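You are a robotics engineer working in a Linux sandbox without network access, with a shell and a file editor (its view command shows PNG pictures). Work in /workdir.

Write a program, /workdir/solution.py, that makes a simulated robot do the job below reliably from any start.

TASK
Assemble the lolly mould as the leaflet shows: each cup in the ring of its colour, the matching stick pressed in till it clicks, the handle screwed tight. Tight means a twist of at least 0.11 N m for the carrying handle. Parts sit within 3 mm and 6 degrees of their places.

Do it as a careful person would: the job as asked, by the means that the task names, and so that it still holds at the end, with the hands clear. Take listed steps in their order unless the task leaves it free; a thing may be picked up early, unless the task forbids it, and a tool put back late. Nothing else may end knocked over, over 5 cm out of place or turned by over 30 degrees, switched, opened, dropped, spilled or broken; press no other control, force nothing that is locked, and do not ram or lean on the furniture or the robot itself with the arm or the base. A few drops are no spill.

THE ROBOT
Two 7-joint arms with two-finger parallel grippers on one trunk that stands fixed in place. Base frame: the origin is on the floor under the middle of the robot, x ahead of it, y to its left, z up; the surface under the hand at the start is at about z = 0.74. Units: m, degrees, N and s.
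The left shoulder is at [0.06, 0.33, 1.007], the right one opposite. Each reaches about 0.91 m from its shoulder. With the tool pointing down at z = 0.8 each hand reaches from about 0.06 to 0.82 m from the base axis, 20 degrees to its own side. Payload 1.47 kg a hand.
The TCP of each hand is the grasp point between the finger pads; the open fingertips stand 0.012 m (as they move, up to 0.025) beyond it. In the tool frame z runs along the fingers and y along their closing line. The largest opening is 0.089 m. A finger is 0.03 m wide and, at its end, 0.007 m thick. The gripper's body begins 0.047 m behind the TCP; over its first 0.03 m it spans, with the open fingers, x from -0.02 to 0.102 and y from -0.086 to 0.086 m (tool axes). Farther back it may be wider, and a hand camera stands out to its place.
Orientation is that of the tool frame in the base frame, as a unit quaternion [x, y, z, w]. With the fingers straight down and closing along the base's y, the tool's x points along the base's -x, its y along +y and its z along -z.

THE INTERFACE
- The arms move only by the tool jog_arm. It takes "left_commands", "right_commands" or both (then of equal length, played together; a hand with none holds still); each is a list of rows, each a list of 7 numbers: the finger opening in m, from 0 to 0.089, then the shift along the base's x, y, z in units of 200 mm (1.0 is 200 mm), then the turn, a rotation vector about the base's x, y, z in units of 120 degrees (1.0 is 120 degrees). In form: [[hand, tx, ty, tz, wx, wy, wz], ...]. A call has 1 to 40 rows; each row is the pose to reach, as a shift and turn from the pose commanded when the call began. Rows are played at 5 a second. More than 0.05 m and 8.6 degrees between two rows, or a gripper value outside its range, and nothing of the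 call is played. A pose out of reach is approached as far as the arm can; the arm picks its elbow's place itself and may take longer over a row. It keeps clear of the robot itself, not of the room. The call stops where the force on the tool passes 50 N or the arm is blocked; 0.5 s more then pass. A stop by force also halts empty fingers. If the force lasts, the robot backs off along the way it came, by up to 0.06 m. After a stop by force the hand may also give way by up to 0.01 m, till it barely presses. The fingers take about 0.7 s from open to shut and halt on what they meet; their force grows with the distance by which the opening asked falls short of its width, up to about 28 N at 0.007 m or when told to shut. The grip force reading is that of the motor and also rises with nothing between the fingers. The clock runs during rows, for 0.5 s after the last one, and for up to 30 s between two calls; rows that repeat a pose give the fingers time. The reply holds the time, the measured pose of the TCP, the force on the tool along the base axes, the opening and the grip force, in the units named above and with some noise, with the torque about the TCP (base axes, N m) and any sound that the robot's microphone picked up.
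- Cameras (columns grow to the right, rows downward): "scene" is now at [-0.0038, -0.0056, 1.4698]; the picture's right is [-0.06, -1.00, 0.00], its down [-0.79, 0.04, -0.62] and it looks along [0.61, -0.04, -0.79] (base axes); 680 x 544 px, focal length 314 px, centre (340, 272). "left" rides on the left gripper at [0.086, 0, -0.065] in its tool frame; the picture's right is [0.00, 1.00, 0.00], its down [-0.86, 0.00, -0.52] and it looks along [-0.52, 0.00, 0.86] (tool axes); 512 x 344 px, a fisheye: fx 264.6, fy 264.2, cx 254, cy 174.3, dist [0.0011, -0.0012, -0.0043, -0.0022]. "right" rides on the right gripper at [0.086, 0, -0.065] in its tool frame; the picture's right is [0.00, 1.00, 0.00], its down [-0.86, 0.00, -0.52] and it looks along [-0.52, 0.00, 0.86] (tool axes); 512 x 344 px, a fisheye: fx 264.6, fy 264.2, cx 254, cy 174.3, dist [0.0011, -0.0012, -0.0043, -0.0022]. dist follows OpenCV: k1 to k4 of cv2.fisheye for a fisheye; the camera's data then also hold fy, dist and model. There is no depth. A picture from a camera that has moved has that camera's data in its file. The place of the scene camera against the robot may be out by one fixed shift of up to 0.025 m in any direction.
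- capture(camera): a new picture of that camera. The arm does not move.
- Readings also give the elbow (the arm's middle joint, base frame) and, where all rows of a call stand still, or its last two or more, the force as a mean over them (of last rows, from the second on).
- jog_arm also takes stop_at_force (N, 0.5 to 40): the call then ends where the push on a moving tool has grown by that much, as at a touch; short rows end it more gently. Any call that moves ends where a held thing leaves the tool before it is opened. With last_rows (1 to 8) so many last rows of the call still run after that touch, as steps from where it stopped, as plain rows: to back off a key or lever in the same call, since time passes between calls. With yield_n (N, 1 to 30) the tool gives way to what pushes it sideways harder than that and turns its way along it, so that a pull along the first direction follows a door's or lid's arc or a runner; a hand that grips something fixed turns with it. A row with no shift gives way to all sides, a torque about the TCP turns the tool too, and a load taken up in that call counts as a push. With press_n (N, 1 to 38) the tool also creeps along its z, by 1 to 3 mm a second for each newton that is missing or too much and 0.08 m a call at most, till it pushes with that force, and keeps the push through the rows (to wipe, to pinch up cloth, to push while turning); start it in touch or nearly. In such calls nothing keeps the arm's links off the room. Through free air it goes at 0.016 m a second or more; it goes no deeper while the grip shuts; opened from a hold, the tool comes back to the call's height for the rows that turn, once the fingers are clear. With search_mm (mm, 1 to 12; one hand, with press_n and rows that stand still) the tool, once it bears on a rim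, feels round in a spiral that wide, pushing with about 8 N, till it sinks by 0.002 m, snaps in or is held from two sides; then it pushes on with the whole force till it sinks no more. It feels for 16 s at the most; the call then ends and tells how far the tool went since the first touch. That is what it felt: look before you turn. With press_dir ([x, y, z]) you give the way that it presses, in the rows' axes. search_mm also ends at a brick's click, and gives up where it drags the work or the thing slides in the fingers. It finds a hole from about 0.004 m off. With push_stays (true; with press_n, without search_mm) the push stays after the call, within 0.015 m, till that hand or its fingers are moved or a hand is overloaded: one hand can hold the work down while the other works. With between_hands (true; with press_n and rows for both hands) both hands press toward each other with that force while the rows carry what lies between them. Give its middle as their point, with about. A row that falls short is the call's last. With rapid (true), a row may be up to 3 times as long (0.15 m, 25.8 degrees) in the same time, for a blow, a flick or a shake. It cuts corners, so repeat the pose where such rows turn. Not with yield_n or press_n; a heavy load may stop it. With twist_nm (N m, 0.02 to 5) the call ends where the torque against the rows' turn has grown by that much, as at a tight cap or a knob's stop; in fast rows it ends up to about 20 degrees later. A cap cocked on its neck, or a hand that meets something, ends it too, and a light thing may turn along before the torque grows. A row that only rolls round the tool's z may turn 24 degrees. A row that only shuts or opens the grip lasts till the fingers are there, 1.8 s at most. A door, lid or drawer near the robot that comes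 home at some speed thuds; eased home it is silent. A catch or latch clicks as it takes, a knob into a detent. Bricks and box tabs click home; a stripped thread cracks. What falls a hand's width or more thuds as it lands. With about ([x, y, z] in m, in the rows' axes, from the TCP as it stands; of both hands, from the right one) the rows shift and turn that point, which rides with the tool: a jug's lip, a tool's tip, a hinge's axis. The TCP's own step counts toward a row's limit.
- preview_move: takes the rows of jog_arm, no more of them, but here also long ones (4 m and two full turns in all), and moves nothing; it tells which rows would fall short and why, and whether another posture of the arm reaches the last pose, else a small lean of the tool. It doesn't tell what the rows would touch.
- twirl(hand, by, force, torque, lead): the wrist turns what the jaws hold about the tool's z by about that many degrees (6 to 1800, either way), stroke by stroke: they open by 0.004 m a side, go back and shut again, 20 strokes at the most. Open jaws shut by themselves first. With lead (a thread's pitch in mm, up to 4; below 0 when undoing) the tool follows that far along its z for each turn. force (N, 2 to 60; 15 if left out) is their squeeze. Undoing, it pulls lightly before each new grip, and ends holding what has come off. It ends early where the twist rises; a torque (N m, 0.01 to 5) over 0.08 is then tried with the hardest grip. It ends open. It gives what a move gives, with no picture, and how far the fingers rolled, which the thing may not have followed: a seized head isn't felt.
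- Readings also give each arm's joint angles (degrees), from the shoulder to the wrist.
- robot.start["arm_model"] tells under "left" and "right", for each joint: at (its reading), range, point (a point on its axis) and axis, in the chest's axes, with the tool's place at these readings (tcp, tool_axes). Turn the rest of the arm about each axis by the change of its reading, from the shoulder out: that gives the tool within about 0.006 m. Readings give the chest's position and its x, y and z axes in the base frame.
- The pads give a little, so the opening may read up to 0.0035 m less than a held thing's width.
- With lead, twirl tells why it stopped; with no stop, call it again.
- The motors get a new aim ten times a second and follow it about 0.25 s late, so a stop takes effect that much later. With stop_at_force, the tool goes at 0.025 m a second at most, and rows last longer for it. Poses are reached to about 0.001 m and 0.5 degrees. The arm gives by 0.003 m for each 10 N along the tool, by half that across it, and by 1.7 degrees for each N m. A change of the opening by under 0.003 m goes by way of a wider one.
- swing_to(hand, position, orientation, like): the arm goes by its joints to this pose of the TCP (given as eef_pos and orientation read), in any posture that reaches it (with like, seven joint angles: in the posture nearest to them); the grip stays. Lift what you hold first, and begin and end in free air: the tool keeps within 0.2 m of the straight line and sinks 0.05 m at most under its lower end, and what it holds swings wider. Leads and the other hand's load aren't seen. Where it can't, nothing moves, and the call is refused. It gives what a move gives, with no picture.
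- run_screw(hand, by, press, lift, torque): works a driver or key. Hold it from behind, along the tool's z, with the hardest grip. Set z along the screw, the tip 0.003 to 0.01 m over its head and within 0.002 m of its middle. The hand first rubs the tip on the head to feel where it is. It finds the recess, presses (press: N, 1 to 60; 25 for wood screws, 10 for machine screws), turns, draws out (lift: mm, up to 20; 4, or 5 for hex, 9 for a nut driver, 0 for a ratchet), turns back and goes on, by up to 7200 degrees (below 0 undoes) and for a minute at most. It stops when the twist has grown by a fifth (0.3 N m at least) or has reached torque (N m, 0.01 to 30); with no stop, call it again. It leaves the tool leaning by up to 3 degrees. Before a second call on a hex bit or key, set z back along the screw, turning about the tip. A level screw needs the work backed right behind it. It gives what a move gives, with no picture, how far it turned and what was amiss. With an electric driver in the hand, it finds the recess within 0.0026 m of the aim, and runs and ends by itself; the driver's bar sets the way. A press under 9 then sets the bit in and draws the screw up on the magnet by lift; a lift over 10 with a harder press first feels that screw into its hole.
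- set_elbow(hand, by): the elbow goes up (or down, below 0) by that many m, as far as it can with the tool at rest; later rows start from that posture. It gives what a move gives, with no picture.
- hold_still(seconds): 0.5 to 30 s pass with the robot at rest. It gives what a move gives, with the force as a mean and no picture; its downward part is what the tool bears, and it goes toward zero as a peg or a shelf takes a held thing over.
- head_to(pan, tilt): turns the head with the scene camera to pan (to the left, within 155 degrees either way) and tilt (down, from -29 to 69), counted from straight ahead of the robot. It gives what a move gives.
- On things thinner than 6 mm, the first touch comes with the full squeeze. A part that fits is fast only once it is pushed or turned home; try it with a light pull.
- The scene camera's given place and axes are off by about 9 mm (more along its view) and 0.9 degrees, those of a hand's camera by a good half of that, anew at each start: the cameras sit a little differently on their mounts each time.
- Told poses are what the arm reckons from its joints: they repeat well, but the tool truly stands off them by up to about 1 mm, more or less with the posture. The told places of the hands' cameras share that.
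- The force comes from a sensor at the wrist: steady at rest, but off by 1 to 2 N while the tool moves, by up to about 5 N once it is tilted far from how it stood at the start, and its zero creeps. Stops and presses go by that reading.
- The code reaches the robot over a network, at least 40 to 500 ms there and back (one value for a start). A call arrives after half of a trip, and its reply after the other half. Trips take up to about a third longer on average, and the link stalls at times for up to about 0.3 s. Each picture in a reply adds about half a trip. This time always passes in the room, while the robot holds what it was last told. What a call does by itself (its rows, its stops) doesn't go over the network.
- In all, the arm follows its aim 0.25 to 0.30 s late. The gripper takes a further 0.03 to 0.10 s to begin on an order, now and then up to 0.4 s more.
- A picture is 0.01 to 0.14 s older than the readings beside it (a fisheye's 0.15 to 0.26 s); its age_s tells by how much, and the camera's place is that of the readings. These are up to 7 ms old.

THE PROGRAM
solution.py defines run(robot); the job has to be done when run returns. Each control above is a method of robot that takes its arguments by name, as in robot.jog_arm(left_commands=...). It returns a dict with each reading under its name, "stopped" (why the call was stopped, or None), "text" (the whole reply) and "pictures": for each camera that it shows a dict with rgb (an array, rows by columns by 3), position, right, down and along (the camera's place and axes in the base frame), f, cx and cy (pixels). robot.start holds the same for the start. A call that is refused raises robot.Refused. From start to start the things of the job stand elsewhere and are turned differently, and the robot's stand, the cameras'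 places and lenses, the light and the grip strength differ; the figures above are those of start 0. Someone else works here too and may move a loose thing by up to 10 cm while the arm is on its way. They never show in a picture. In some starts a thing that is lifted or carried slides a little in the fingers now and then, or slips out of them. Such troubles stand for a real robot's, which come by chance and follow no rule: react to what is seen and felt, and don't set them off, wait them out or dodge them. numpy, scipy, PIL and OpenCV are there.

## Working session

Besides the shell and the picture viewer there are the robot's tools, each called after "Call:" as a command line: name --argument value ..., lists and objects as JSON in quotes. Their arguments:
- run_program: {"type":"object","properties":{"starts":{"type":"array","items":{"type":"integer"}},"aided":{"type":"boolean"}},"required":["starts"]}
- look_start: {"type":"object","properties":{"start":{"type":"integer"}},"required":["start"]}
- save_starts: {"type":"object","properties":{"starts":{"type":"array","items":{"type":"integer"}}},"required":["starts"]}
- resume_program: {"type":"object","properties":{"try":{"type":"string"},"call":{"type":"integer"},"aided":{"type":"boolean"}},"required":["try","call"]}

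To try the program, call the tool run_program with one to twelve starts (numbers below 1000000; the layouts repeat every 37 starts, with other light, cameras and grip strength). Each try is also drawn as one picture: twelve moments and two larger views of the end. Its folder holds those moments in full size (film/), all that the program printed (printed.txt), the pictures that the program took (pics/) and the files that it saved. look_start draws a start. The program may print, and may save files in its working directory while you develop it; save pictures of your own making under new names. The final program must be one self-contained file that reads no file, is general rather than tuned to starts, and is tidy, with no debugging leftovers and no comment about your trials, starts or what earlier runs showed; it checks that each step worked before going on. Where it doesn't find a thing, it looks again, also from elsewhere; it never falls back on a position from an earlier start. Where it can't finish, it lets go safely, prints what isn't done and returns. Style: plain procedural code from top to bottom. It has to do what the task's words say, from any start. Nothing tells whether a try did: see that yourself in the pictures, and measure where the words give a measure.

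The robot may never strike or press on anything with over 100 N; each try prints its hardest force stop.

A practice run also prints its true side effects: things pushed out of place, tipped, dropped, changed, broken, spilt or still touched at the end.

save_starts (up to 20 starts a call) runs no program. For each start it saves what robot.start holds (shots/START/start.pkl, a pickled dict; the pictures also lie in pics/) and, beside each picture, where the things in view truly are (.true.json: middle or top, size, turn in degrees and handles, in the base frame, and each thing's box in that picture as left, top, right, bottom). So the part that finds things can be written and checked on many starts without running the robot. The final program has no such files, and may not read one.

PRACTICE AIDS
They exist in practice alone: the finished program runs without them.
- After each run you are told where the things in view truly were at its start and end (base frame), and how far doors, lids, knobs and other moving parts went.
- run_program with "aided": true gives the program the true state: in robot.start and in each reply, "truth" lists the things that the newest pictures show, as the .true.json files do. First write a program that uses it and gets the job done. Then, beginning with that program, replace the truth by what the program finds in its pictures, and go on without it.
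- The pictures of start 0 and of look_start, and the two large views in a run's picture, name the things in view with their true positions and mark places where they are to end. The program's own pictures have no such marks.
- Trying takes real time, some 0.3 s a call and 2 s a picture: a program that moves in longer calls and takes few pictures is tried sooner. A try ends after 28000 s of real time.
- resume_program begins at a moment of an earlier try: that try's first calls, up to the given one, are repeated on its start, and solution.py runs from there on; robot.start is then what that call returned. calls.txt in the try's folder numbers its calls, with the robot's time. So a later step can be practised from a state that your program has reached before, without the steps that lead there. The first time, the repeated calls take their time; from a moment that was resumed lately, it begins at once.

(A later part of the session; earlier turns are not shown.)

```bash
cd /workdir; cat src/a_head.py src/b_vision.py
```

```text
"""Assemble the lolly mould: cups into their rings, sticks into their cups, handle onto its stud.

Units are metres, degrees and newtons in the robot's base frame. A thing's pose is a pair
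(origin, axes); the third column of the axes is the thing's own upward axis.
"""
import functools

import cv2
import numpy as np
from scipy import ndimage
from scipy.spatial.transform import Rotation

HANDS = ("left", "right")
COLOURS = ("red", "orange", "yellow", "green", "blue", "purple")  # clockwise round the stand
UP = np.array([0.0, 0.0, 1.0])

SHOULDER = {"left": np.array([0.06, 0.33, 1.007]), "right": np.array([0.06, -0.33, 1.007])}
WRIST_BACK = 0.247  # from the TCP to the wrist's bend, along the tool
WRIST_ASIDE = 0.076
LONGEST_STRETCH = 0.64
NEAREST_WRIST = 0.17
UPPER_ARM = 0.298
FOREARM = 0.351
FOREARM_DIP = 12.75  # between the forearm's axis and the line from elbow to wrist
EASY_POSTURE = [0, -15, 0, 118, 0, 77, 0]
WIDEST_TURN = 135
STEEPEST_LEAN = 56
WIDE_OPEN = 0.089
BODY_BOXES = (((0.02, -0.025, -0.1), (0.102, 0.025, -0.047)),
              ((-0.04, -0.055, -0.13), (0.04, 0.055, -0.077)),
              ((-0.07, -0.05, -0.25), (0.05, 0.05, -0.13)))
TRAVEL_Z = 1.0

# Hue, half-width of the hue band and least saturation of each plastic after white balance.
PAINT = {"red": (-1, 12, 0.42), "orange": (22, 10, 0.58), "yellow": (49, 11, 0.50),
         "green": (130, 35, 0.28), "blue": (220, 22, 0.32), "purple": (275, 26, 0.28)}

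VOXEL = 0.004
FOUND = 0.4  # least likeness of a part that counts as seen
LOOSE_PLAY = (0.01, 0.01, 0.01, 10, 10, 10)

TABLE_Z = 0.74
BOARD_Z = 0.748
BOARD_HALF = (0.16, 0.37)

# The parts are turned shapes. A profile lists (radius, height) corners anticlockwise.
STAND_RADIUS = 0.085
RING_CIRCLE = 0.060
CUP_SEAT = 0.008
RING_TOP = 0.063
STUD_TOP = 0.077
UPPER_RING = ((0.0177, 0.0582), (0.0234, 0.0582), (0.0234, RING_TOP), (0.0177, RING_TOP))
LOWER_RING = ((0.0148, CUP_SEAT), (0.0204, CUP_SEAT), (0.0204, 0.0118), (0.0148, 0.0118))
CUP_HEIGHT = 0.08
CUP = ((0, 0), (0.0129, 0), (0.0177, CUP_HEIGHT), (0, CUP_HEIGHT))
BLADE = 0.051
CAP = ((0, 0.005), (0.0208, 0.005), (0.0208, 0.009), (0, 0.009))
GRIP = ((0, 0.009), (0.0077, 0.009), (0.0077, 0.0438), (0.0068, 0.0474), (0.0039, 0.0502), (0, 0.051))
ROD = ((0, 0), (0.007, 0), (0.007, 0.088), (0, 0.088))
KNOB = ((0, 0.088), (0.012, 0.088), (0.0148, 0.091), (0.0148, 0.105), (0.012, 0.108), (0, 0.108))

# Heights over the stand's foot: of a part's origin when it is home, and when it is about to enter.
HOME = {"cup": CUP_SEAT, "stick": 0.083, "handle": 0.068}
ENTRY = {"cup": RING_TOP, "stick": CUP_SEAT + CUP_HEIGHT, "handle": STUD_TOP}

# Gripping: a thing's width, the height on it that fingertips reach down to while it stands,
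# the height on it that is gripped while it lies, and the tilt at which it lies.
WIDTH = {"cup": 0.0354, "stick": 0.0154, "handle": 0.0296, "stand": 0.008}
TIPS = {"cup": 0.058, "stick": 0.012, "handle": 0.083, "stand": 0.065}
HOLD = {"cup": 0.068, "stick": 0.041, "handle": 0.102}
LYING_TILT = {"cup": 86.6, "stick": 71, "handle": 85}
ROOM_TO_GRASP = 0.016
ROOM_TO_LET_GO = 0.009

# Heights and radii of the discs that stand in for a part as an obstacle.
DISCS = {"cup": [(height, 0.013 + height / 16) for height in (0.008, 0.026, 0.044, 0.062, 0.08)],
         "stick": [(-0.048, 0.005), (-0.03, 0.005), (0.009, 0.021), (0.035, 0.008), (0.051, 0.008)],
         "handle": [(height, 0.008) for height in np.arange(0.004, 0.09, 0.012)] + [(0.094, 0.015), (0.108, 0.015)]}

CUPS = [colour + " cup" for colour in COLOURS]
STICKS = [colour + " stick" for colour in COLOURS]
TIGHT = 0.22  # N m, twice what the task asks


class Setback(Exception):
    """A step went otherwise than planned; the robot looks again and plans anew."""


# ---------------------------------------------------------------- geometry

def unit(vector):
    return vector / np.linalg.norm(vector)


def spin(vector):
    """Rotation matrix for a rotation vector in radians."""
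    return Rotation.from_rotvec(vector).as_matrix()


def heading(angle):
    """Level unit vector that points `angle` degrees to the left of straight ahead."""
    return np.array([np.cos(np.radians(angle)), np.sin(np.radians(angle)), 0.0])


def bearing(vector):
    return np.degrees(np.arctan2(vector[1], vector[0]))


def wrap(angle):
    return (angle + 180) % 360 - 180


def angle_between(a, b):
    return np.degrees(np.arccos(np.clip(np.dot(unit(a), unit(b)), -1, 1)))


def axes_along(axis):
    """Some right-handed axes whose third one is `axis`."""
    axis = unit(np.asarray(axis, float))
    first = unit(np.cross([0, 1.0, 0] if abs(axis[2]) > 0.7 else UP, axis))
    return np.column_stack([first, np.cross(axis, first), axis])


def compose(outer, inner):
    return outer[0] + outer[1] @ inner[0], outer[1] @ inner[1]


def relative(outer, pose):
    """`pose` as seen from the frame `outer`."""
    return outer[1].T @ (pose[0] - outer[0]), outer[1].T @ pose[1]


def along(pose, height):
    """The point `height` up a thing's own axis."""
    return pose[0] + height * pose[1][:, 2]


def ramp(value, low, high):
    return np.clip((value - low) / (high - low), 0, 1)


def ring_offset(colour):
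    return RING_CIRCLE * heading(-60 * COLOURS.index(colour))


def kind_of(name):
    return name.split()[-1]


def pieces(name):
    """The turned pieces of a thing, each as (look, offset, profile)."""
    if name == "stand":
        return [(colour, ring_offset(colour), ring)
                for colour in COLOURS for ring in (UPPER_RING, LOWER_RING)]
    if name == "handle":
        return [("black", np.zeros(3), KNOB), ("steel", np.zeros(3), ROD)]
    colour, kind = name.split()
    return [(colour, np.zeros(3), profile) for profile in ([CUP] if kind == "cup" else [CAP, GRIP])]



def box_points(low, high, spacing):
    """A lattice that fills a box, as an array with one dimension for each of x, y and z."""
    ticks = [np.linspace(a, b, round((b - a) / spacing) + 1) for a, b in zip(low, high)]
    return np.stack(np.meshgrid(*ticks, indexing="ij"), axis=-1)


def tip_reach(gap):
    """How far the fingertips stand beyond the TCP; they swing forward as they shut."""
    return np.sqrt(0.055 ** 2 - (gap / 2 - 0.009) ** 2) - 0.03


def finger_boxes(gap):
    """Boxes round both fingers and their links, in the tool's frame."""
    inner, tip = gap / 2, tip_reach(gap)
    boxes = [((-0.015, inner, tip - 0.014), (0.015, inner + 0.008, tip)),
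             ((-0.015, inner, tip - 0.038), (0.015, inner + 0.013, tip - 0.014)),
             ((-0.019, inner, tip - 0.054), (0.019, inner + 0.024, tip - 0.038)),
             ((-0.019, inner - 0.012, tip - 0.085), (0.019, inner + 0.041, tip - 0.054))]
    return boxes + [((a[0], -b[1], a[2]), (b[0], -a[1], b[2])) for a, b in boxes]


# ---------------------------------------------------------------- pictures

def colour_cast(rgb):
    """The camera's tint, taken from the whitest things in its picture."""
    pixels = rgb.reshape(-1, 3).astype(np.float32)
    weakest = pixels.min(axis=1)
    unclipped = pixels.max(axis=1) < 254
    chosen = unclipped & (weakest >= np.percentile(weakest[unclipped], 90))
    white = np.median(pixels[chosen], axis=0)
    return white / white.max()


def look_maps(rgb):
    """For each look, how much each pixel of a white-balanced picture has it, from 0 to 1."""
    hue, saturation, value = cv2.split(cv2.cvtColor(cv2.GaussianBlur(rgb, (0, 0), 0.6),
                                                    cv2.COLOR_RGB2HSV))
    maps = {}
    for colour, (middle, width, least) in PAINT.items():
        maps[colour] = (ramp(abs(wrap(hue - middle)), width + 3, width - 3)
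                        * ramp(saturation, least - 0.1, least + 0.1)
                        * ramp(saturation * value, 0.05, 0.11))
    maps["black"] = ramp(value, 0.56, 0.40) * ramp(saturation * value, 0.13, 0.07)
    maps["white"] = ramp(saturation, 0.22, 0.12) * ramp(value, 0.4, 0.55)
    maps["wood"] = ramp(saturation, 0.12, 0.22) * ramp(abs(hue - 32), 16, 10)
    return maps


def make_view(picture, camera):
    """A picture with its look maps; `camera` holds that camera's tint and mounting error."""
    rgb = picture["rgb"].astype(np.float32) / camera["cast"]
    rgb = (rgb / np.percentile(rgb.max(axis=2), 85)).astype(np.float32)
    told = np.column_stack([picture["right"], picture["down"], picture["along"]])
    return {"rgb": rgb, "maps": look_maps(rgb), "camera": camera,
            "open": np.pad(np.ones(np.subtract(rgb.shape[:2], 8), np.uint8), 4),
            "told": (np.array(picture["position"], float), told),
            "focal": np.array([picture["f"], picture["fy"]]),
            "centre": np.array([picture["cx"], picture["cy"]]),
            "dist": np.array(picture["dist"], float)}


def eye(view):
    """The camera's pose, corrected for its mounting error."""
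    error = view["camera"]["error"]
    return compose(view["told"], (error[:3], spin(error[3:])))


def project(view, points):
    """Pixels of points in a fisheye picture, and which of them are in open view."""
    origin, axes = eye(view)
    local = (points - origin) @ axes
    side = np.hypot(local[..., 0], local[..., 1]) + 1e-9
    off_axis = np.arctan2(side, local[..., 2])
    square = np.minimum(off_axis, 1.3) ** 2
    k1, k2, k3, k4 = view["dist"]
    bent = off_axis * (1 + square * (k1 + square * (k2 + square * (k3 + square * k4))))
    pixels = view["centre"] + view["focal"] * local[..., :2] * (bent / side)[..., None]
    rows, columns = view["open"].shape
    seen = view["open"][np.clip(pixels[..., 1], 0, rows - 1).astype(int),
                        np.clip(pixels[..., 0], 0, columns - 1).astype(int)]
    return pixels, (seen > 0) & (off_axis < 1.04)


def mask_off(view, points):
    """Leave the part of a picture that these points cover out of account."""
    hull = cv2.convexHull(project(view, points)[0].round().astype(np.int32))
    cv2.fillConvexPoly(view["open"], hull, 0)
    cv2.polylines(view["open"], [hull], True, 0, 5)


def sample(image, pixels):
    """Interpolated values of an image at a two-dimensional array of pixels."""
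    return cv2.remap(image, pixels.astype(np.float32), None, cv2.INTER_LINEAR,
                     borderMode=cv2.BORDER_REPLICATE)


# ---------------------------------------------------------------- fitting shapes to edges

def outline(profile, viewpoint, spacing):
    """Points on the silhouette of a turned shape and their outward normals, in its own frame."""
    corners = np.array(profile, float)
    sides = np.roll(corners, -1, axis=0) - corners
    facing = np.column_stack([sides[:, 1], -sides[:, 0]]) / np.hypot(*sides.T)[:, None]
    points, normals = [], []
    for i, (radius, height) in enumerate(corners):
        before, after = facing[i - 1], facing[i]
        if radius > 0 and before[0] * after[1] > before[1] * after[0]:
            turn = np.linspace(0, 2 * np.pi, int(2 * np.pi * radius / spacing) + 6, endpoint=False)
            outward = np.column_stack([np.cos(turn), np.sin(turn), 0 * turn])
            rim = radius * outward + height * UP
            first, second = (n[0] * outward + n[1] * UP for n in (before, after))
            seen = [((viewpoint - rim) * n).sum(axis=1)[:, None] for n in (first, second)]
            on_edge = (seen[0] * seen[1] < 0)[:, 0]
            points.append(rim[on_edge])
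            normals.append((abs(seen[1]) * first + abs(seen[0]) * second)[on_edge])
        if abs(after[0]) < 0.1 or radius + corners[(i + 1) % len(corners), 0] == 0:
            continue
        cosine = ((radius + sides[i, 0] / sides[i, 1] * (viewpoint[2] - height))
                  / (np.hypot(*viewpoint[:2]) + 1e-9))
        if abs(cosine) < 1:
            count = int(np.hypot(*sides[i]) / spacing) + 1
            line = corners[i] + sides[i] * ((np.arange(count) + 0.5) / count)[:, None]
            for sign in (-1, 1):
                outward = heading(bearing(viewpoint) + sign * np.degrees(np.arccos(cosine)))
                points.append(line[:, :1] * outward + line[:, 1:] * UP)
                normals.append(np.tile(after[0] * outward + after[1] * UP, (count, 1)))
    normals = np.vstack(normals)
    return np.vstack(points), normals / np.linalg.norm(normals, axis=1)[:, None]


def edge_offsets(view, look, pixels, directions, reach):
    """How many pixels out the nearest edge of that look lies, and how clear it is (0 to 1)."""
    steps = np.arange(-reach - 3, reach + 3.01, 0.5)
    lines = pixels[:, None] + directions[:, None] * steps[:, None]
    slope = -ndimage.gaussian_filter1d(sample(view["rgb"], lines), 1.2, axis=1, order=1)
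    change = np.linalg.norm(slope, axis=2)
    middle = slice(6, -6)
    if look == "steel":
        wood, white = (sample(view["maps"][backdrop], lines) for backdrop in ("wood", "white"))
        beyond = np.maximum(wood[:, 10:-2] - wood[:, 2:-10], np.minimum(white[:, 9:-3], white[:, 12:]))
        clear = ramp(change[:, middle], 0.006, 0.03) * beyond.clip(0.3)
    else:
        have = sample(view["maps"][look], lines)
        clear = np.maximum(have[:, 2:-10], have[:, 4:-8]) - np.minimum(have[:, 8:-4], have[:, 10:-2])
    peak = (change[:, middle] >= change[:, 5:-7]) & (change[:, middle] > change[:, 7:-5])
    merit = peak * clear * np.sqrt(change[:, middle]) / (1 + (steps[middle] / reach) ** 2)
    best = merit.argmax(axis=1)
    row = np.arange(len(best))
    low, top, high = (change[row, best + 6 + k] for k in (-1, 0, 1))
    offsets = steps[best + 6] + 0.25 * (high - low) / np.maximum(2 * top - low - high, 1e-6)
    found = merit[row, best] > 0
    return np.where(found, offsets, 0), found * ramp(clear[row, best], 0.15, 0.6)


def silhouettes(shape, pose, view):
    """The outline of each piece of a thing in a picture, without what another piece overlaps."""
    origin, axes = pose
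    viewpoint = axes.T @ (eye(view)[0] - origin)
    spacing = 2.5 * np.linalg.norm(viewpoint - 0.05 * UP) / view["focal"][0]
    found = []
    for look, offset, profile in shape:
        points, normals = outline(profile, viewpoint - offset, spacing)
        points, normals = origin + (points + offset) @ axes.T, normals @ axes.T
        pixels, seen = project(view, points)
        if profile is CUP and axes[2, 2] > 0.9:
            seen &= points[:, 2] > BOARD_Z + 0.022  # the foot of a standing cup mirrors the ground
        shift = (project(view, points + 1e-4 * normals)[0] - pixels) / 1e-4
        found.append((look, points, normals, pixels, shift, seen))
    if len(found) == 2:
        for (*_, pixels, _, seen), other in (found, found[::-1]):
            hull = cv2.convexHull(other[3].astype(np.float32))
            seen &= [cv2.pointPolygonTest(hull, tuple(pixel), True) < -1.5 for pixel in pixels]
    return [(look, *(column[seen] for column in columns)) for look, *columns, seen in found if seen.any()]


def match(shape, pose, view, reach):
    """A thing's outline against one picture: points, normals, pixels per metre, offsets, clarity."""
    found = [(np.zeros((0, 3)), np.zeros((0, 3)), np.zeros(0), np.zeros(0), np.zeros(0))]
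    for look, points, normals, pixels, shift in silhouettes(shape, pose, view):
        scale = np.linalg.norm(shift, axis=1)
        found.append((points, normals, scale,
                      *edge_offsets(view, look, pixels, shift / scale[:, None], reach)))
    return [np.concatenate(column) for column in zip(*found)]


def support(shape, pose, views, slack=1):
    """The share of a thing's outline that the pictures bear out, to about `slack` pixels."""
    matches = [match(shape, pose, view, 2 * slack) for view in views]
    good = sum((clear * ramp(abs(offsets) / slack, 1.6, 0.8)).sum() for *_, offsets, clear in matches)
    return good / (10 + sum(len(found[0]) for found in matches))


def fill(shape, pose, views):
    """The share of a part's inside that shows its look."""
    shown = [np.zeros(1)]
    for view in views:
        for look, _, _, pixels, _ in silhouettes(shape, pose, view):
            if look != "steel":
                inward = pixels + np.array([0.2, 0.5, 0.8])[:, None, None] * (pixels.mean(axis=0) - pixels)
                shown.append(sample(view["maps"][look], inward).ravel())
    return np.concatenate(shown).mean()


def likeness(shape, pose, views):
    return support(shape, pose, views) * ramp(fill(shape, pose, views), 0.3, 0.75)


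def fit(shape, pose, views, play, frame=np.eye(3), reaches=(8, 6, 4, 3, 2, 2), calibrate=False):
    """Move a thing's pose until its outline lies on the pictures' edges.

    `play` tells how far the given pose may be out: along the axes `frame` (m) and about them
    (degrees). With `calibrate` the cameras' mounting errors are fitted as well.
    """
    cameras = list({id(v["camera"]): v["camera"] for v in views}.values()) if calibrate else []
    mounting = [0.004] * 3 + [0.008] * 3
    stiffness = np.r_[play[:3], np.radians(play[3:]), 0.03, mounting * len(cameras)] ** -2.0
    pivot = along(pose, 0.04)
    first = relative((pivot, np.eye(3)), pose)
    state = np.concatenate([np.zeros(7)] + [camera["error"] for camera in cameras])
    for reach in reaches:
        rows, offsets, clear = [], [], []
        for view in views:
            points, normals, scale, offset, clarity = match(shape, pose, view, reach)
            row = np.zeros((len(points), len(state)))
            row[:, :3] = normals @ frame
            row[:, 3:6] = np.cross(points - pivot - frame @ state[:3], normals) @ frame
            origin, axes = eye(view)
            for k, camera in enumerate(cameras):
                if view["camera"] is camera:
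                    row[:, 7 + 6 * k:10 + 6 * k] = -normals @ axes
                    row[:, 10 + 6 * k:13 + 6 * k] = -np.cross(points - origin, normals) @ axes
            row *= scale[:, None]
            row[:, 6] = 1  # blur makes all edges seem a little farther out or in
            rows.append(row)
            offsets.append(offset - state[6])
            clear.append(clarity * 40 / (40 + len(points)))  # errors along one outline go together
        rows, offsets, clear = np.vstack(rows), np.concatenate(offsets), np.concatenate(clear)
        step = np.zeros(len(state))
        for tolerance in np.geomspace(reach, max(0.6, reach / 5), 4):
            weights = clear / (1 + ((offsets - rows @ step) / tolerance) ** 2) ** 2
            weighted = rows.T * weights
            step = np.linalg.solve(weighted @ rows + np.diag(stiffness),
                                   weighted @ offsets - stiffness * state)
        state += step
        pose = compose((pivot + frame @ state[:3], spin(frame @ state[3:6])), first)
        for k, camera in enumerate(cameras):
            camera["error"] = state[7 + 6 * k:13 + 6 * k].copy()
    return pose
```

```bash
cd /workdir; cat src/c_find.py src/d_motion.py
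```

```text
# ---------------------------------------------------------------- finding things

def carve(views, low, high):
    """A lattice over a box and, for each look, the share of views that show it at each point."""
    lattice = box_points(low, high, VOXEL).astype(np.float32)
    points = lattice.reshape(len(lattice), -1, 3)
    looks = (*COLOURS, "black")
    shares = {look: np.zeros(points.shape[:2], np.float32) for look in looks}
    count = np.zeros(points.shape[:2], np.float32)
    for view in views:
        pixels, seen = project(view, points)
        count += seen
        for look in looks:
            shares[look] += seen * sample(view["maps"][look], pixels)
    return lattice, {look: (share / np.maximum(count + 0.3, 2.3)).reshape(lattice.shape[:3])
                     for look, share in shares.items()}


def find_board(views):
    """The pose of the white board: the rectangle of its size that holds the most white."""
    points = box_points((0.15, -0.75, BOARD_Z), (1.1, 0.75, BOARD_Z), VOXEL)[:, :, 0]
    white, count = np.zeros((2, *points.shape[:2]), np.float32)
    for view in views:
        pixels, seen = project(view, points)
        white += seen * (sample(view["maps"]["white"], pixels) - sample(view["maps"]["wood"], pixels))
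        count += seen
    offsets = box_points((-0.24, -0.44, 0), (0.24, 0.44, 0), VOXEL)[:, :, 0]
    best = (-np.inf, None)
    for turn in np.arange(-12, 12.1, 0.75):
        axes = spin(np.radians(turn) * UP)
        inset = (BOARD_HALF - abs(offsets @ axes)[..., :2]).min(axis=2)
        border = np.sign(inset) * (abs(inset) < 0.025)
        score = cv2.filter2D(white / (count + 0.3), -1, border, borderType=cv2.BORDER_CONSTANT)
        if score.max() > best[0]:
            best = (score.max(), (points.reshape(-1, 3)[score.argmax()], axes))
    return best[1]


def find_stand(volume):
    """A rough pose of the stand: where six rings of the right colours lie round a circle."""
    lattice, shares = volume
    radius = np.linalg.norm(box_points((-0.032, -0.032, 0), (0.032, 0.032, 0), VOXEL)[:, :, 0], axis=2)
    band = abs(radius - 0.02) < 0.005
    ring = band / band.sum() - 0.7 * ~band / (~band).sum()
    levels = [abs(lattice[0, 0, :, 2] - BOARD_Z - z) < 0.008 for z in (CUP_SEAT - 0.002, RING_TOP - 0.006)]
    heat = {colour: np.sqrt(sum(cv2.filter2D(shares[colour][:, :, level].max(axis=2), -1, ring).clip(0)
                                for level in levels)) for colour in COLOURS}
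    best = (-np.inf, None)
    for turn in range(0, 360, 5):
        axes = spin(np.radians(turn) * UP)
        score = sum(ndimage.shift(heat[colour], -(axes @ ring_offset(colour))[:2] / VOXEL, order=1)
                    for colour in COLOURS)
        if score.max() > best[0]:
            place = lattice[:, :, 0].reshape(-1, 3)[score.argmax()]
            best = (score.max(), (np.r_[place[:2], BOARD_Z], axes))
    return best[1]


def peaks(volume, look, count):
    """The middles of the biggest lumps of a look."""
    lattice, shares = volume
    lumps = ndimage.gaussian_filter(shares[look] ** 3, 0.011 / VOXEL)
    tops = np.argwhere((lumps == ndimage.maximum_filter(lumps, 9)) & (lumps > 0.04))
    tops = tops[np.argsort(-lumps[tuple(tops.T)])[:count]]
    return lattice[tuple(tops.T)].astype(float)


def mould(name):
    """Points in and just round a part, with weights that reward filling it and no more."""
    points = box_points((-0.03, -0.03, -0.011), (0.03, 0.03, 0.091), 0.006).reshape(-1, 3)
    depth = np.full(len(points), -np.inf)
    for _, _, profile in pieces(name):
        half = 1000 * np.array(profile[1:-1], np.float32)
        whole = np.vstack([half, half[::-1] * np.float32([-1, 1])])
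        depth = np.maximum(depth, [cv2.pointPolygonTest(whole, (np.hypot(x, y), z), True)
                                   for x, y, z in 1000 * points])
    inside, around = depth > 0, (depth < -3) & (depth > -8)
    weights = inside / inside.sum() - 0.7 * around / around.sum()
    return points[inside | around], weights[inside | around]


def lump_poses(name, volume, peak):
    """The poses in which a part best fills the lump at a peak: upright, and either way round."""
    lattice, shares = volume
    points, weights = mould(name)
    middle = np.average(points[:, 2], weights=weights.clip(0)) * UP
    places = peak + box_points((-0.014, -0.014, -0.021), (0.014, 0.014, 0.014), 0.007).reshape(-1, 3)
    slopes = (0.06, 1) if kind_of(name) == "cup" else (-0.36, 0.36, 1)
    directions = [UP, -UP] + [heading(turn) + slope * UP for slope in slopes for turn in range(0, 360, 15)]
    rated = []
    for axes in map(axes_along, directions):
        cells = ((places[:, None] + (points - middle) @ axes.T - lattice[0, 0, 0]) / VOXEL).round()
        cells = cells.astype(int).clip(0, np.array(lattice.shape[:3]) - 1)
        scores = shares[name.split()[0]][cells[..., 0], cells[..., 1], cells[..., 2]] ** 2 @ weights
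        rated.append((scores.max(), (places[scores.argmax()] - axes @ middle, axes)))
    others = [pose for _, pose in sorted(rated[1:], key=lambda entry: -entry[0])]
    turned = next(pose for pose in others if pose[1][:, 2] @ others[0][1][:, 2] < 0)
    return [rated[0][1], others[0], turned]


def handle_poses(views, knob):
    """The poses in which the handle's rod best meets edges, given the middle of its knob."""
    directions = [UP]
    if knob[2] < BOARD_Z + 0.08:
        directions += [-UP] + [heading(turn) + 0.09 * UP for turn in range(0, 360, 5)]
    poses = [(knob - 0.098 * unit(direction), axes_along(direction)) for direction in directions]
    return sorted(poses, key=lambda pose: -support(pieces("handle"), pose, views, slack=3))[:4]


def inset(board, point):
    """How far inside the board's edge a point lies."""
    return (BOARD_HALF - abs(board[1].T @ (point - board[0]))[:2]).min()


def ground(board, point):
    return BOARD_Z if inset(board, point) > 0 else TABLE_Z


def lowest(name, pose):
    """The height of a part's lowest point."""
    slant = np.hypot(*pose[1][:2, 2])
    corners = [corner for _, _, profile in pieces(name) for corner in profile]
    corners += [(0.003, -BLADE)] * (kind_of(name) == "stick")
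    return min(along(pose, height)[2] - radius * slant for radius, height in corners)


def is_upright(pose):
    return angle_between(pose[1][:, 2], UP) < 8


def find_part(name, views, volume, board, taken=()):
    """The best-supported pose of a cup, a stick or the handle, and its support."""
    shape, best = pieces(name), (None, 0)
    for peak in peaks(volume, shape[0][0], 6):
        near = [view for view in views if project(view, peak)[1]]
        near = sorted(near, key=lambda view: np.linalg.norm(eye(view)[0] - peak))[:5]
        if len(near) < 2 or any(np.linalg.norm(peak - point) < 0.03 for point in taken):
            continue
        for pose in handle_poses(near, peak) if name == "handle" else lump_poses(name, volume, peak):
            height = lowest(name, pose) - ground(board, along(pose, 0.02))
            resting = fit(shape, (pose[0] - height * UP, pose[1]), near, resting_play(pose))
            loose = fit(shape, pose, near, LOOSE_PLAY)
            best = max(best, (resting, likeness(shape, resting, near)),
                       (loose, 0.8 * likeness(shape, loose, near)), key=lambda entry: entry[1])
    return best


def resting_play(pose):
    """How far a resting thing's pose can be out: little in height, and hardly in tilt if it stands."""
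    if abs(pose[1][2, 2]) > 0.99:
        return 0.01, 0.01, 0.0004, 0.3, 0.3, 10
    return 0.01, 0.01, 0.002, 2, 2, 10


# ---------------------------------------------------------------- moving the hands
# A stance is (x, y, z, swing, lean): the TCP, the bearing of the hand's camera side, and how far
# the fingers point that way instead of straight down. The closing line is always level.

def tool_pose(stance):
    out, lean = heading(stance[3]), np.radians(stance[4])
    x = np.cos(lean) * out + np.sin(lean) * UP
    z = np.sin(lean) * out - np.cos(lean) * UP
    return np.array(stance[:3], float), np.column_stack([x, np.cross(z, x), z])


def hand_pose(job, hand):
    readings = job["readings"]
    return (np.array(readings[hand + "_eef_pos"], float),
            Rotation.from_quat(readings[hand + "_orientation"]).as_matrix())


def outward(hand, point):
    """Bearing of a point from that hand's shoulder; the last joint is mid-range at this swing."""
    return bearing(point[:3] - SHOULDER[hand])


def hand_stance(job, hand):
    point, axes = hand_pose(job, hand)
    joints = job["readings"][hand + "_joint angles"]
    roll = joints[6] + joints[4] * np.cos(np.radians(joints[5]))
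    near = outward(hand, point) + roll * np.sign(SHOULDER[hand][1])
    swing = near + wrap(bearing(axes[:, 1]) + 90 - near)
    return np.r_[point, swing, np.degrees(np.arctan2(axes[2, 0], -axes[2, 2]))]


def at_height(stance, z):
    return np.r_[stance[:2], z, stance[3:]]


def raised(stance, by):
    return at_height(stance, stance[2] + by)


def arm_strain(hand, stance):
    """How awkward a stance is for the arm: 0 if easy, infinite if out of reach.

    The arm must be neither stretched nor folded up, and its wrist must stay bent the usual way,
    since it locks where the tool comes into line with the forearm.
    """
    point, axes = tool_pose(stance)
    tool = axes[:, 2]
    wrist = point - WRIST_BACK * tool - SHOULDER[hand]
    ahead = heading(bearing(wrist))
    wrist = wrist - WRIST_ASIDE * unit(ahead - (ahead @ tool) * tool)
    stretch = np.linalg.norm(wrist)
    turn = abs(stance[3] - outward(hand, point))
    if (stretch > LONGEST_STRETCH or np.hypot(*wrist[:2]) < NEAREST_WRIST
            or turn > WIDEST_TURN + 5 or abs(stance[4]) > STEEPEST_LEAN):
        return np.inf
    at_wrist = np.arccos((FOREARM ** 2 + stretch ** 2 - UPPER_ARM ** 2) / (2 * FOREARM * stretch))
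    slope = np.arcsin(wrist[2] / stretch) - at_wrist - np.radians(FOREARM_DIP)
    ahead = heading(bearing(wrist))
    bend = angle_between(tool, np.cos(slope) * ahead + np.sin(slope) * UP)
    twist = abs(bearing([tool @ (np.sin(slope) * ahead - np.cos(slope) * UP), tool @ np.cross(UP, ahead)]))
    if bend < 10 or twist > 135:
        return np.inf
    return (ramp(stretch, LONGEST_STRETCH - 0.03, LONGEST_STRETCH) + 2 * ramp(bend, 30, 10)
            + 2 * ramp(twist, 70, 135) + (turn / WIDEST_TURN) ** 4)


def strain(hand, stance):
    """The arm's strain at a stance and on the way straight down to it."""
    return max(arm_strain(hand, stance), arm_strain(hand, at_height(stance, TRAVEL_Z)))


def call(job, control, **arguments):
    reply = control(**arguments)
    job["readings"].update(reply)
    return reply


def rows_to(job, hand, stances):
    point, axes = hand_pose(job, hand)
    return [[job["opening"][hand], *(goal[0] - point) / 0.2,
             *Rotation.from_matrix(goal[1] @ axes.T).as_rotvec(degrees=True) / 120]
            for goal in map(tool_pose, stances)]


def path(start, stops, step, turn=7.8):
    """Stances, one for each row, along straight lines from `start` through the stops."""
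    stances = []
    for stop in stops:
        change = stop - start
        count = int(max(np.linalg.norm(change[:3]) / step, np.hypot(*change[3:]) / turn)) + 1
        stances += [start + change * (k + 1) / count for k in range(count)]
        start = stop
    return stances


def move(job, routes, step=0.04, rest=0, **limits):
    """Take hands through their stops. Returns the last reply, with the texts of all calls."""
    paths = {hand: path(hand_stance(job, hand), stops, step) for hand, stops in routes.items()}
    length = max(map(len, paths.values())) + rest
    paths = {hand: way + way[-1:] * (length - len(way)) for hand, way in paths.items()}
    text = ""
    for rows in np.array_split(range(length), 1 + length // 22):
        commands = {hand + "_commands": rows_to(job, hand, [way[k] for k in rows])
                    for hand, way in paths.items()}
        reply = call(job, job["robot"].jog_arm, **commands, **limits)
        text += reply["text"]
        if reply["stopped"] or any(misses(job, hand, way[rows[-1]]) for hand, way in paths.items()):
            break
    return {**reply, "text": text}


def misses(job, hand, stance):
    point, axes = relative(tool_pose(stance), hand_pose(job, hand))
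    return np.linalg.norm(point) > 0.012 or Rotation.from_matrix(axes).magnitude() > np.radians(4)


def go(job, hand, stops, rest=3):
    """Move through free air and come to rest, as pictures lag behind the readings."""
    reply = move(job, {hand: stops}, rest=rest)
    if reply["stopped"] or misses(job, hand, stops[-1]):
        raise Setback(f"the {hand} hand didn't get there: {reply['stopped'] or 'out of reach'}")


def feel_down(job, hand, stance, step=0.005, force=5):
    """Go to a stance unless something is in the way. Returns the height left, and the reply."""
    reply = move(job, {hand: [stance]}, step=step, rest=1, stop_at_force=force)
    return hand_pose(job, hand)[0][2] - stance[2], reply


def set_fingers(job, hand, opening):
    """Open or shut the fingers where they are, and return the gap that they reach."""
    job["opening"][hand] = opening
    reply = call(job, job["robot"].jog_arm, **{hand + "_commands": [[opening] + [0] * 6] * 2})
    return reply[hand + "_finger_gap"]


def over_the_top(start, stance):
    """The stops that lead from one stance to another by way of the travelling height."""
    return [at_height(end, TRAVEL_Z) for end in (start, stance) if end[2] < TRAVEL_Z - 0.005] + [stance]


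def parked(hand):
    point = np.array([0.33, 0.6 * np.sign(SHOULDER[hand][1]), 1.05])
    return np.r_[point, outward(hand, point), 0]


def park(job, hand):
    """Take a hand to its own side, and unwind the arm there if its wrist has flipped."""
    stance = parked(hand)
    if misses(job, hand, stance):
        move(job, {hand: over_the_top(hand_stance(job, hand), stance)})
    if misses(job, hand, stance) or is_wound_up(job, hand):
        call(job, job["robot"].swing_to, hand=hand, position=list(stance[:3]), like=EASY_POSTURE,
             orientation=list(Rotation.from_matrix(tool_pose(stance)[1]).as_quat()))


def is_wound_up(job, hand):
    joints = job["readings"][hand + "_joint angles"]
    return abs(joints[2]) > 100 or abs(joints[4]) > 140 or joints[5] < 0


def take_turn(job, hand):
    """Clear the way for one hand."""
    park(job, HANDS[1 - HANDS.index(hand)])
    if is_wound_up(job, hand):
        park(job, hand)


def travel(job, hand, stance):
    go(job, hand, over_the_top(hand_stance(job, hand), stance))


def can_visit(job, hand, stances):
    """Whether the arm, from its present posture, can go down to each of the stances in turn."""
    start = hand_stance(job, hand)
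    stops = [stop for pair in zip([start, *stances], stances) for stop in over_the_top(*pair)]
    rows = rows_to(job, hand, path(start, stops, step=0.4, turn=40))
    reply = job["robot"].preview_move(**{hand + "_commands": rows})
    print("PREVIEW", {k: v for k, v in reply.items() if not k.startswith(("left", "right", "chest", "head"))})
    return "short" not in reply["text"]
```

```bash
cd /workdir; cat src/e_plan.py; cat p1.py; cat dev.py
```

```text
# ---------------------------------------------------------------- planning
# Obstacles are upright columns (x, y, radius, top), as the hand always comes straight down.

def home_pose(name, stand):
    """Where a part belongs."""
    offset = np.zeros(3) if name == "handle" else ring_offset(name.split()[0])
    return compose(stand, (offset + HOME[kind_of(name)] * UP, np.eye(3)))


def columns(name, pose):
    if name == "stand":
        (x, y, z), rings = pose[0], [pose[0] + pose[1] @ ring_offset(colour) for colour in COLOURS]
        return ([(x, y, STAND_RADIUS, z + CUP_SEAT), (x, y, 0.04, z + RING_TOP), (x, y, 0.004, z + STUD_TOP)]
                + [(*ring[:2], 0.0234, ring[2] + RING_TOP) for ring in rings])
    slant = np.hypot(*pose[1][:2, 2])
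    return [(*along(pose, height)[:2], radius, along(pose, height)[2] + radius * slant)
            for height, radius in DISCS[kind_of(name)]]


def fixture_columns(board, sticks):
    """The drying block under the sticks that stand in it, and the leaflet leaning behind the board."""
    block = [(*(pose[0] + ahead * board[1][:, 0])[:2], 0.042, pose[0][2])
             for pose in sticks if is_upright(pose) for ahead in (0, 0.05)]
    leaflet = [(*(board[0] + board[1] @ (0.225 + behind, aside, 0))[:2], 0.02, TABLE_Z + 0.04 + 2 * behind)
               for behind in np.arange(0, 0.11, 0.025) for aside in np.arange(0.04, 0.46, 0.025)]
    return block + leaflet


def obstacles(job, without):
    return np.array(job["fixtures"] + [column for name, pose in job["things"].items()
                                       if name not in without for column in columns(name, pose)])


@functools.cache
def hand_points(gap):
    return np.vstack([box_points(*box, 0.008).reshape(-1, 3) for box in finger_boxes(gap)]
                     + [box_points(*box, 0.018).reshape(-1, 3) for box in BODY_BOXES])


def clearance(stance, gap, blockers):
    """The least distance between the hand and the columns; height counts fourfold."""
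    origin, axes = tool_pose(stance)
    points = origin + hand_points(gap) @ axes.T
    if points[:, 2].min() < TABLE_Z:
        return -1
    near = blockers[np.hypot(*(blockers[:, :2] - origin[:2]).T) - blockers[:, 2] < 0.16]
    points = points[points[:, 2] < near[:, 3].max(initial=0) + 0.01]
    aside = np.hypot(points[:, :1] - near[:, 0], points[:, 1:2] - near[:, 1]) - near[:, 2]
    return np.maximum(aside, 4 * (points[:, 2:] - near[:, 3])).min(initial=1)


def stance_cost(hand, stance, gap, blockers):
    cost = strain(hand, stance) + abs(stance[4]) / 50
    if cost < np.inf:
        room = clearance(stance, gap, blockers)
        cost += 4 * ramp(room, 0.016, 0.002) ** 2 if room > 0.002 else np.inf
    return cost


def tip_drop(gap, lean):
    """How far the lowest corner of a finger lies under the TCP."""
    return tip_reach(gap) * np.cos(np.radians(lean)) + 0.015 * abs(np.sin(np.radians(lean)))


def lowest_tcp(job, point, gap, lean):
    """The least height of the TCP at which the fingers stay off the table and the board."""
    floor = BOARD_Z if inset(job["board"], point) > -0.04 else TABLE_Z
    return floor + 0.002 + tip_drop(gap, lean)


def swings(hand, point):
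    return outward(hand, point) + np.arange(-WIDEST_TURN, WIDEST_TURN + 1, 15)


def grasp_stance(job, name, pose, swing, lean):
    kind = kind_of(name)
    if is_upright(pose):
        point = along(pose, TIPS[kind] + tip_drop(WIDTH[kind], lean))
    else:
        point = along(pose, HOLD[kind] if pose[1][2, 2] > -0.7 else 0)
        point[2] = max(point[2], lowest_tcp(job, point, WIDTH[kind], lean))
    return np.r_[point, swing, lean]


def grasps(job, name, pose, hand):
    """Ways for a hand to grasp a thing, with the closing line across its axis."""
    if abs(pose[1][2, 2]) > 0.99:
        choices = [(swing, lean) for swing in swings(hand, pose[0]) for lean in (0, 12, 24, 36, 48)]
    else:
        out = outward(hand, pose[0])
        choices = [(out + wrap(bearing(pose[1][:, 2]) + flip - out), lean)
                   for flip in (0, 180) for lean in range(-45, 56, 10)]
    return [grasp_stance(job, name, pose, swing, lean) for swing, lean in choices]


def place_stance(job, name, held, goal, swing):
    """The stance at which a held part is at its goal: (point, tilt toward the camera's side)."""
    point, tilt = goal
    lean = wrap(np.degrees(np.arctan2(held[1][0, 2], -held[1][2, 2])) - tilt)
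    carried = compose(tool_pose((0, 0, 0, swing, lean)), held)
    if tilt == 0:
        return np.r_[point - carried[0], swing, lean]
    z = max(point[2] - lowest(name, carried), lowest_tcp(job, point, WIDTH[kind_of(name)], lean))
    return np.r_[(point - along(carried, 0.04))[:2], z, swing, lean]


def plans(job, name, pose, goals):
    """Ways to bring a part from a pose to one of the goals, cheapest first."""
    width, blockers = WIDTH[kind_of(name)], obstacles(job, [name])
    found = []
    for hand in HANDS:
        best_places = {}
        for grasp in grasps(job, name, pose, hand):
            cost = stance_cost(hand, grasp, width + ROOM_TO_GRASP, blockers)
            if cost == np.inf:
                continue
            key = grasp[4] if abs(pose[1][2, 2]) > 0.99 else tuple(grasp[3:])
            if key not in best_places:
                best_places[key] = places(job, name, hand, relative(tool_pose(grasp), pose), goals, blockers)
            found += [{"cost": cost + more + abs(place[3] - grasp[3]) / 400, "name": name, "hand": hand,
                       "grasp": grasp, "place": place, "goal": goal}
                      for more, place, goal in best_places[key]]
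    return sorted(found, key=lambda plan: plan["cost"])


def places(job, name, hand, held, goals, blockers):
    """The few cheapest stances in which a hand can set a held part down at one of the goals."""
    found = []
    for goal in goals:
        for swing in swings(hand, goal[0]):
            stance = place_stance(job, name, held, goal, swing)
            cost = stance_cost(hand, stance, WIDTH[kind_of(name)] + ROOM_TO_LET_GO, blockers)
            if goal[1] != 0:  # a lying part is easiest to stand up with its top toward the robot
                top = compose(tool_pose(stance), held)[1][:, 2]
                cost += 6 * ramp(abs(wrap(bearing(top) - 180)), 30, 120)
            if cost < np.inf:
                found.append((cost, stance, goal))
    return sorted(found, key=lambda entry: entry[0])[:3]


def free_spots(job, name, radius):
    """A few level spots with room round them, within easy reach and well apart."""
    points = box_points((0.34, -0.3, 0), (0.64, 0.3, 0), 0.02).reshape(-1, 3)
    blockers = obstacles(job, [name])
    room = (np.hypot(points[:, :1] - blockers[:, 0], points[:, 1:2] - blockers[:, 1]) - blockers[:, 2]).min(axis=1)
    level = np.array([abs(inset(job["board"], point)) > radius + 0.012
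                      and inset(job["board"], point) > -0.14 for point in points])
    merit = np.minimum(room, 0.12) - 0.15 * np.hypot(points[:, 0] - 0.48, points[:, 1])
    spots = []
    for k in np.argsort(-merit):
        if level[k] and room[k] > radius + 0.025 and all(np.hypot(*(points[k] - s)[:2]) > 0.09 for s in spots):
            spots.append(points[k] + ground(job["board"], points[k]) * UP)
    return spots[:5]


def plans_home(job, name, pose):
    found = plans(job, name, pose, [(home_pose(name, job["things"]["stand"])[0], 0)])
    if name == "handle":  # it can only be screwed on with the tool along its axis
        found = [plan for plan in found if abs(plan["place"][4]) < 3]
    return [{**plan, "home": True} for plan in found]


def plans_aside(job, name):
    """Ways to stand a part up where it can be taken home from, or else to lay it down handier."""
    pose = job["things"][name]
    spots = [] if kind_of(name) == "stick" else free_spots(job, name, 0.015)
    standing = plans(job, name, pose, [(spot, 0) for spot in spots if plans_home(job, name, (spot, np.eye(3)))])
    tilt = LYING_TILT[kind_of(name)]
    lying = [] if is_upright(pose) else plans(
        job, name, pose, [(spot, sign * tilt) for spot in free_spots(job, name, 0.05) for sign in (-1, 1)])
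    return [{**plan, "cost": plan["cost"] + detour, "home": False}
            for detour, found in ((5, standing), (12, lying)) for plan in found]


def choose_plan(job, names):
    """The cheapest plan for any of these parts that the arm can follow, or None."""
    found = [plan for name in names for plan in plans_home(job, name, job["things"][name])]
    if min((plan["cost"] for plan in found), default=np.inf) > 5:
        found += [plan for name in names for plan in plans_aside(job, name)]
    found.sort(key=lambda plan: plan["cost"] + job["setbacks"][plan["name"]])
    refused = []
    for plan in found:
        course = np.r_[100 * HANDS.index(plan["hand"]), plan["grasp"][3:], plan["place"][3:], 500 * plan["grasp"][:2]]
        if len(refused) < 25 and all(abs(course - other).max() > 20 for other in refused):
            take_turn(job, plan["hand"])
            if can_visit(job, plan["hand"], [plan["grasp"], plan["place"]]):
                return plan
            refused.append(course)
    return None


def stand_spot(job):
    """The nearest spot to which the stand can be slid so that it stands firm and within reach.

    The hand on the side of the drying block must be able to hold the handle upright over it.
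    """
    start = job["things"]["stand"][0]
    hand = min(HANDS, key=lambda hand: np.linalg.norm(SHOULDER[hand][:2] - job["fixtures"][0][:2]))
    blockers = obstacles(job, ["stand", *job["done"]])

    def room(point):
        return (np.hypot(*(blockers[:, :2] - point[:2]).T) - blockers[:, 2]).min() - STAND_RADIUS

    for shift in sorted(box_points((-0.16, -0.16, 0), (0.16, 0.16, 0), 0.01).reshape(-1, 3), key=np.linalg.norm):
        spot, spare = start + shift, 0.012 if shift.any() else 0
        over = np.r_[spot[:2] + spare * heading(outward(hand, spot))[:2], TRAVEL_Z, outward(hand, spot), 0]
        firm = not -STAND_RADIUS - spare < inset(job["board"], spot) < RING_CIRCLE + spare
        if (firm and arm_strain(hand, over) < np.inf
                and all(room(start + share * shift) >= min(room(start), 0.008) for share in (0.25, 0.5, 0.75, 1))):
            return np.r_[spot[:2], ground(job["board"], spot)]
    return None


from dev import *
import time,sys,collections
globals().update(G:=src('a','b','c','d','e'))
np.set_printoptions(precision=3,suppress=True,linewidth=170)
TN={'stand':'lolly stand','handle':'carrying handle',**{f'{c} {k}':f'{c} lolly {k}' for c in COLOURS for k in('stick','cup')}}
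MID={'stand':.0385,'cup':.04,'stick':0,'handle':.054}
G['take_turn']=lambda *a:0; G['can_visit']=lambda *a:True
BD={6:(.691,.02),7:(.691,-.03),11:(.692,.011),15:(.641,-.11),22:(.677,-.037)}
def jobfor(i):
    T=truth(i); th={}
    bc=np.array((T['white backdrop board']['centre'][:2] if 'white backdrop board' in T else BD[i]),float)
    board=(np.r_[bc,BOARD_Z],np.eye(3))
    for n,m in TN.items():
        if m not in T:
            if 'stick' in n:
                o={'r':(.035,.032),'b':(-.025,.032),'y':(-.085,.032),'p':(.035,-.032),'g':(-.025,-.032),'o':(-.085,-.032)}[n[0]]; th[n]=(np.r_[bc+(-.005,-.225)+o,.81],np.eye(3))
            continue
        t=T[m]; c=np.array(t['centre']); A=spin(np.radians(t['yaw']+180)*UP)
        if t['tilt']>45:
            d=np.sign(c[0]-bc[0]); a=heading(t['yaw']+90); a*=np.sign(a[0])*d; A=axes_along(a+.07*UP)
        th[n]=(c-MID[kind_of(n)]*A[:,2],A)
    return dict(things=th,board=board,fixtures=fixture_columns(board,[th[s] for s in STICKS]),done=set(),setbacks=collections.Counter())
for i in map(int,sys.argv[1:]):
    job=jobfor(i); t0=time.time(); o=f'{i}:'; th=job['things']
    for grp in (CUPS,STICKS,['handle']):
        for _ in range(20):
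            todo=[n for n in grp if n in th and n not in job['done']]
            if not todo: break
            s=stand_spot(job)
            if s is None: o+=' [nospot]'
            elif np.hypot(*(s-th['stand'][0])[:2])>.004:
                o+=f" [drag {((s-th['stand'][0])[:2]*100).round()}]"; th['stand']=(s,th['stand'][1])
                for n in job['done']: th[n]=home_pose(n,th['stand'])
            p=choose_plan(job,todo)
            if p is None: o+=f' FAIL{todo}'; break
            n=p['name']; th[n]=compose(tool_pose(p['place']),relative(tool_pose(p['grasp']),th[n]))
            if p['home']: job['done'].add(n)
            if p['cost']>3 or not p['home']: o+=f" {n[0]}{kind_of(n)[0]}{p['hand'][0].upper()}{p['cost']:.1f}({p['grasp'][3]-outward(p['hand'],p['grasp']):.0f},{p['grasp'][4]:.0f}>{p['place'][3]-outward(p['hand'],p['place']):.0f},{p['place'][4]:.0f})"+('' if p['home'] else f"@{p['goal'][0][:2]}")
    print(o,f'{time.time()-t0:.0f}s',flush=True)
import numpy as np, json, cv2, pickle, glob
from PIL import Image
def load(f):
    f=f.replace('.png','')
    d=json.load(open(f+'.json')); d={k:(np.array(v) if isinstance(v,list) else v) for k,v in d.items()}
    d['rgb']=np.array(Image.open(f+'.png').convert('RGB')); return d
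def truth(i):
    T={}
    for c in ('scene','left','right'):
        for t in json.load(open(f'shots/{i}/pics/000_{c}.true.json'))['things']: T[t['name']]=t
    return T
def src(*names):
    g={}
    exec('\n'.join(open(f).read() for f in sorted(glob.glob('/workdir/src/*.py')) if not names or f.split('/')[-1][0] in names),g)
    return g
def draw(g,view,things,scale=3,reach=2,box=None):
    im=cv2.resize(np.clip(view['rgb']*220,0,255).astype(np.uint8),None,fx=scale,fy=scale,interpolation=cv2.INTER_CUBIC)
    for n,pose in things:
        m=g['match'](n,pose,view,reach)
        if not len(m[0]): continue
        uv=g['project'](view,m[0])[0]
        for (u,v),o,c in zip(uv,m[3],m[4]):
            cv2.circle(im,(int((u+.5)*scale*8),int((v+.5)*scale*8)),8,(0,255,255) if c>.3 and abs(o)<1 else (255,0,255),-1,cv2.LINE_AA,3)
    if box: im=im[box[1]*scale:box[3]*scale,box[0]*scale:box[2]*scale]
    return im
def tile(ims,cols,out):
    h=max(i.shape[0] for i in ims); w=max(i.shape[1] for i in ims)
    W=np.zeros((h*((len(ims)+cols-1)//cols),w*min(cols,len(ims)),3),np.uint8)
    for k,i in enumerate(ims): W[k//cols*h:k//cols*h+i.shape[0],k%cols*w:k%cols*w+i.shape[1]]=i
    Image.fromarray(W).save(out)
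```

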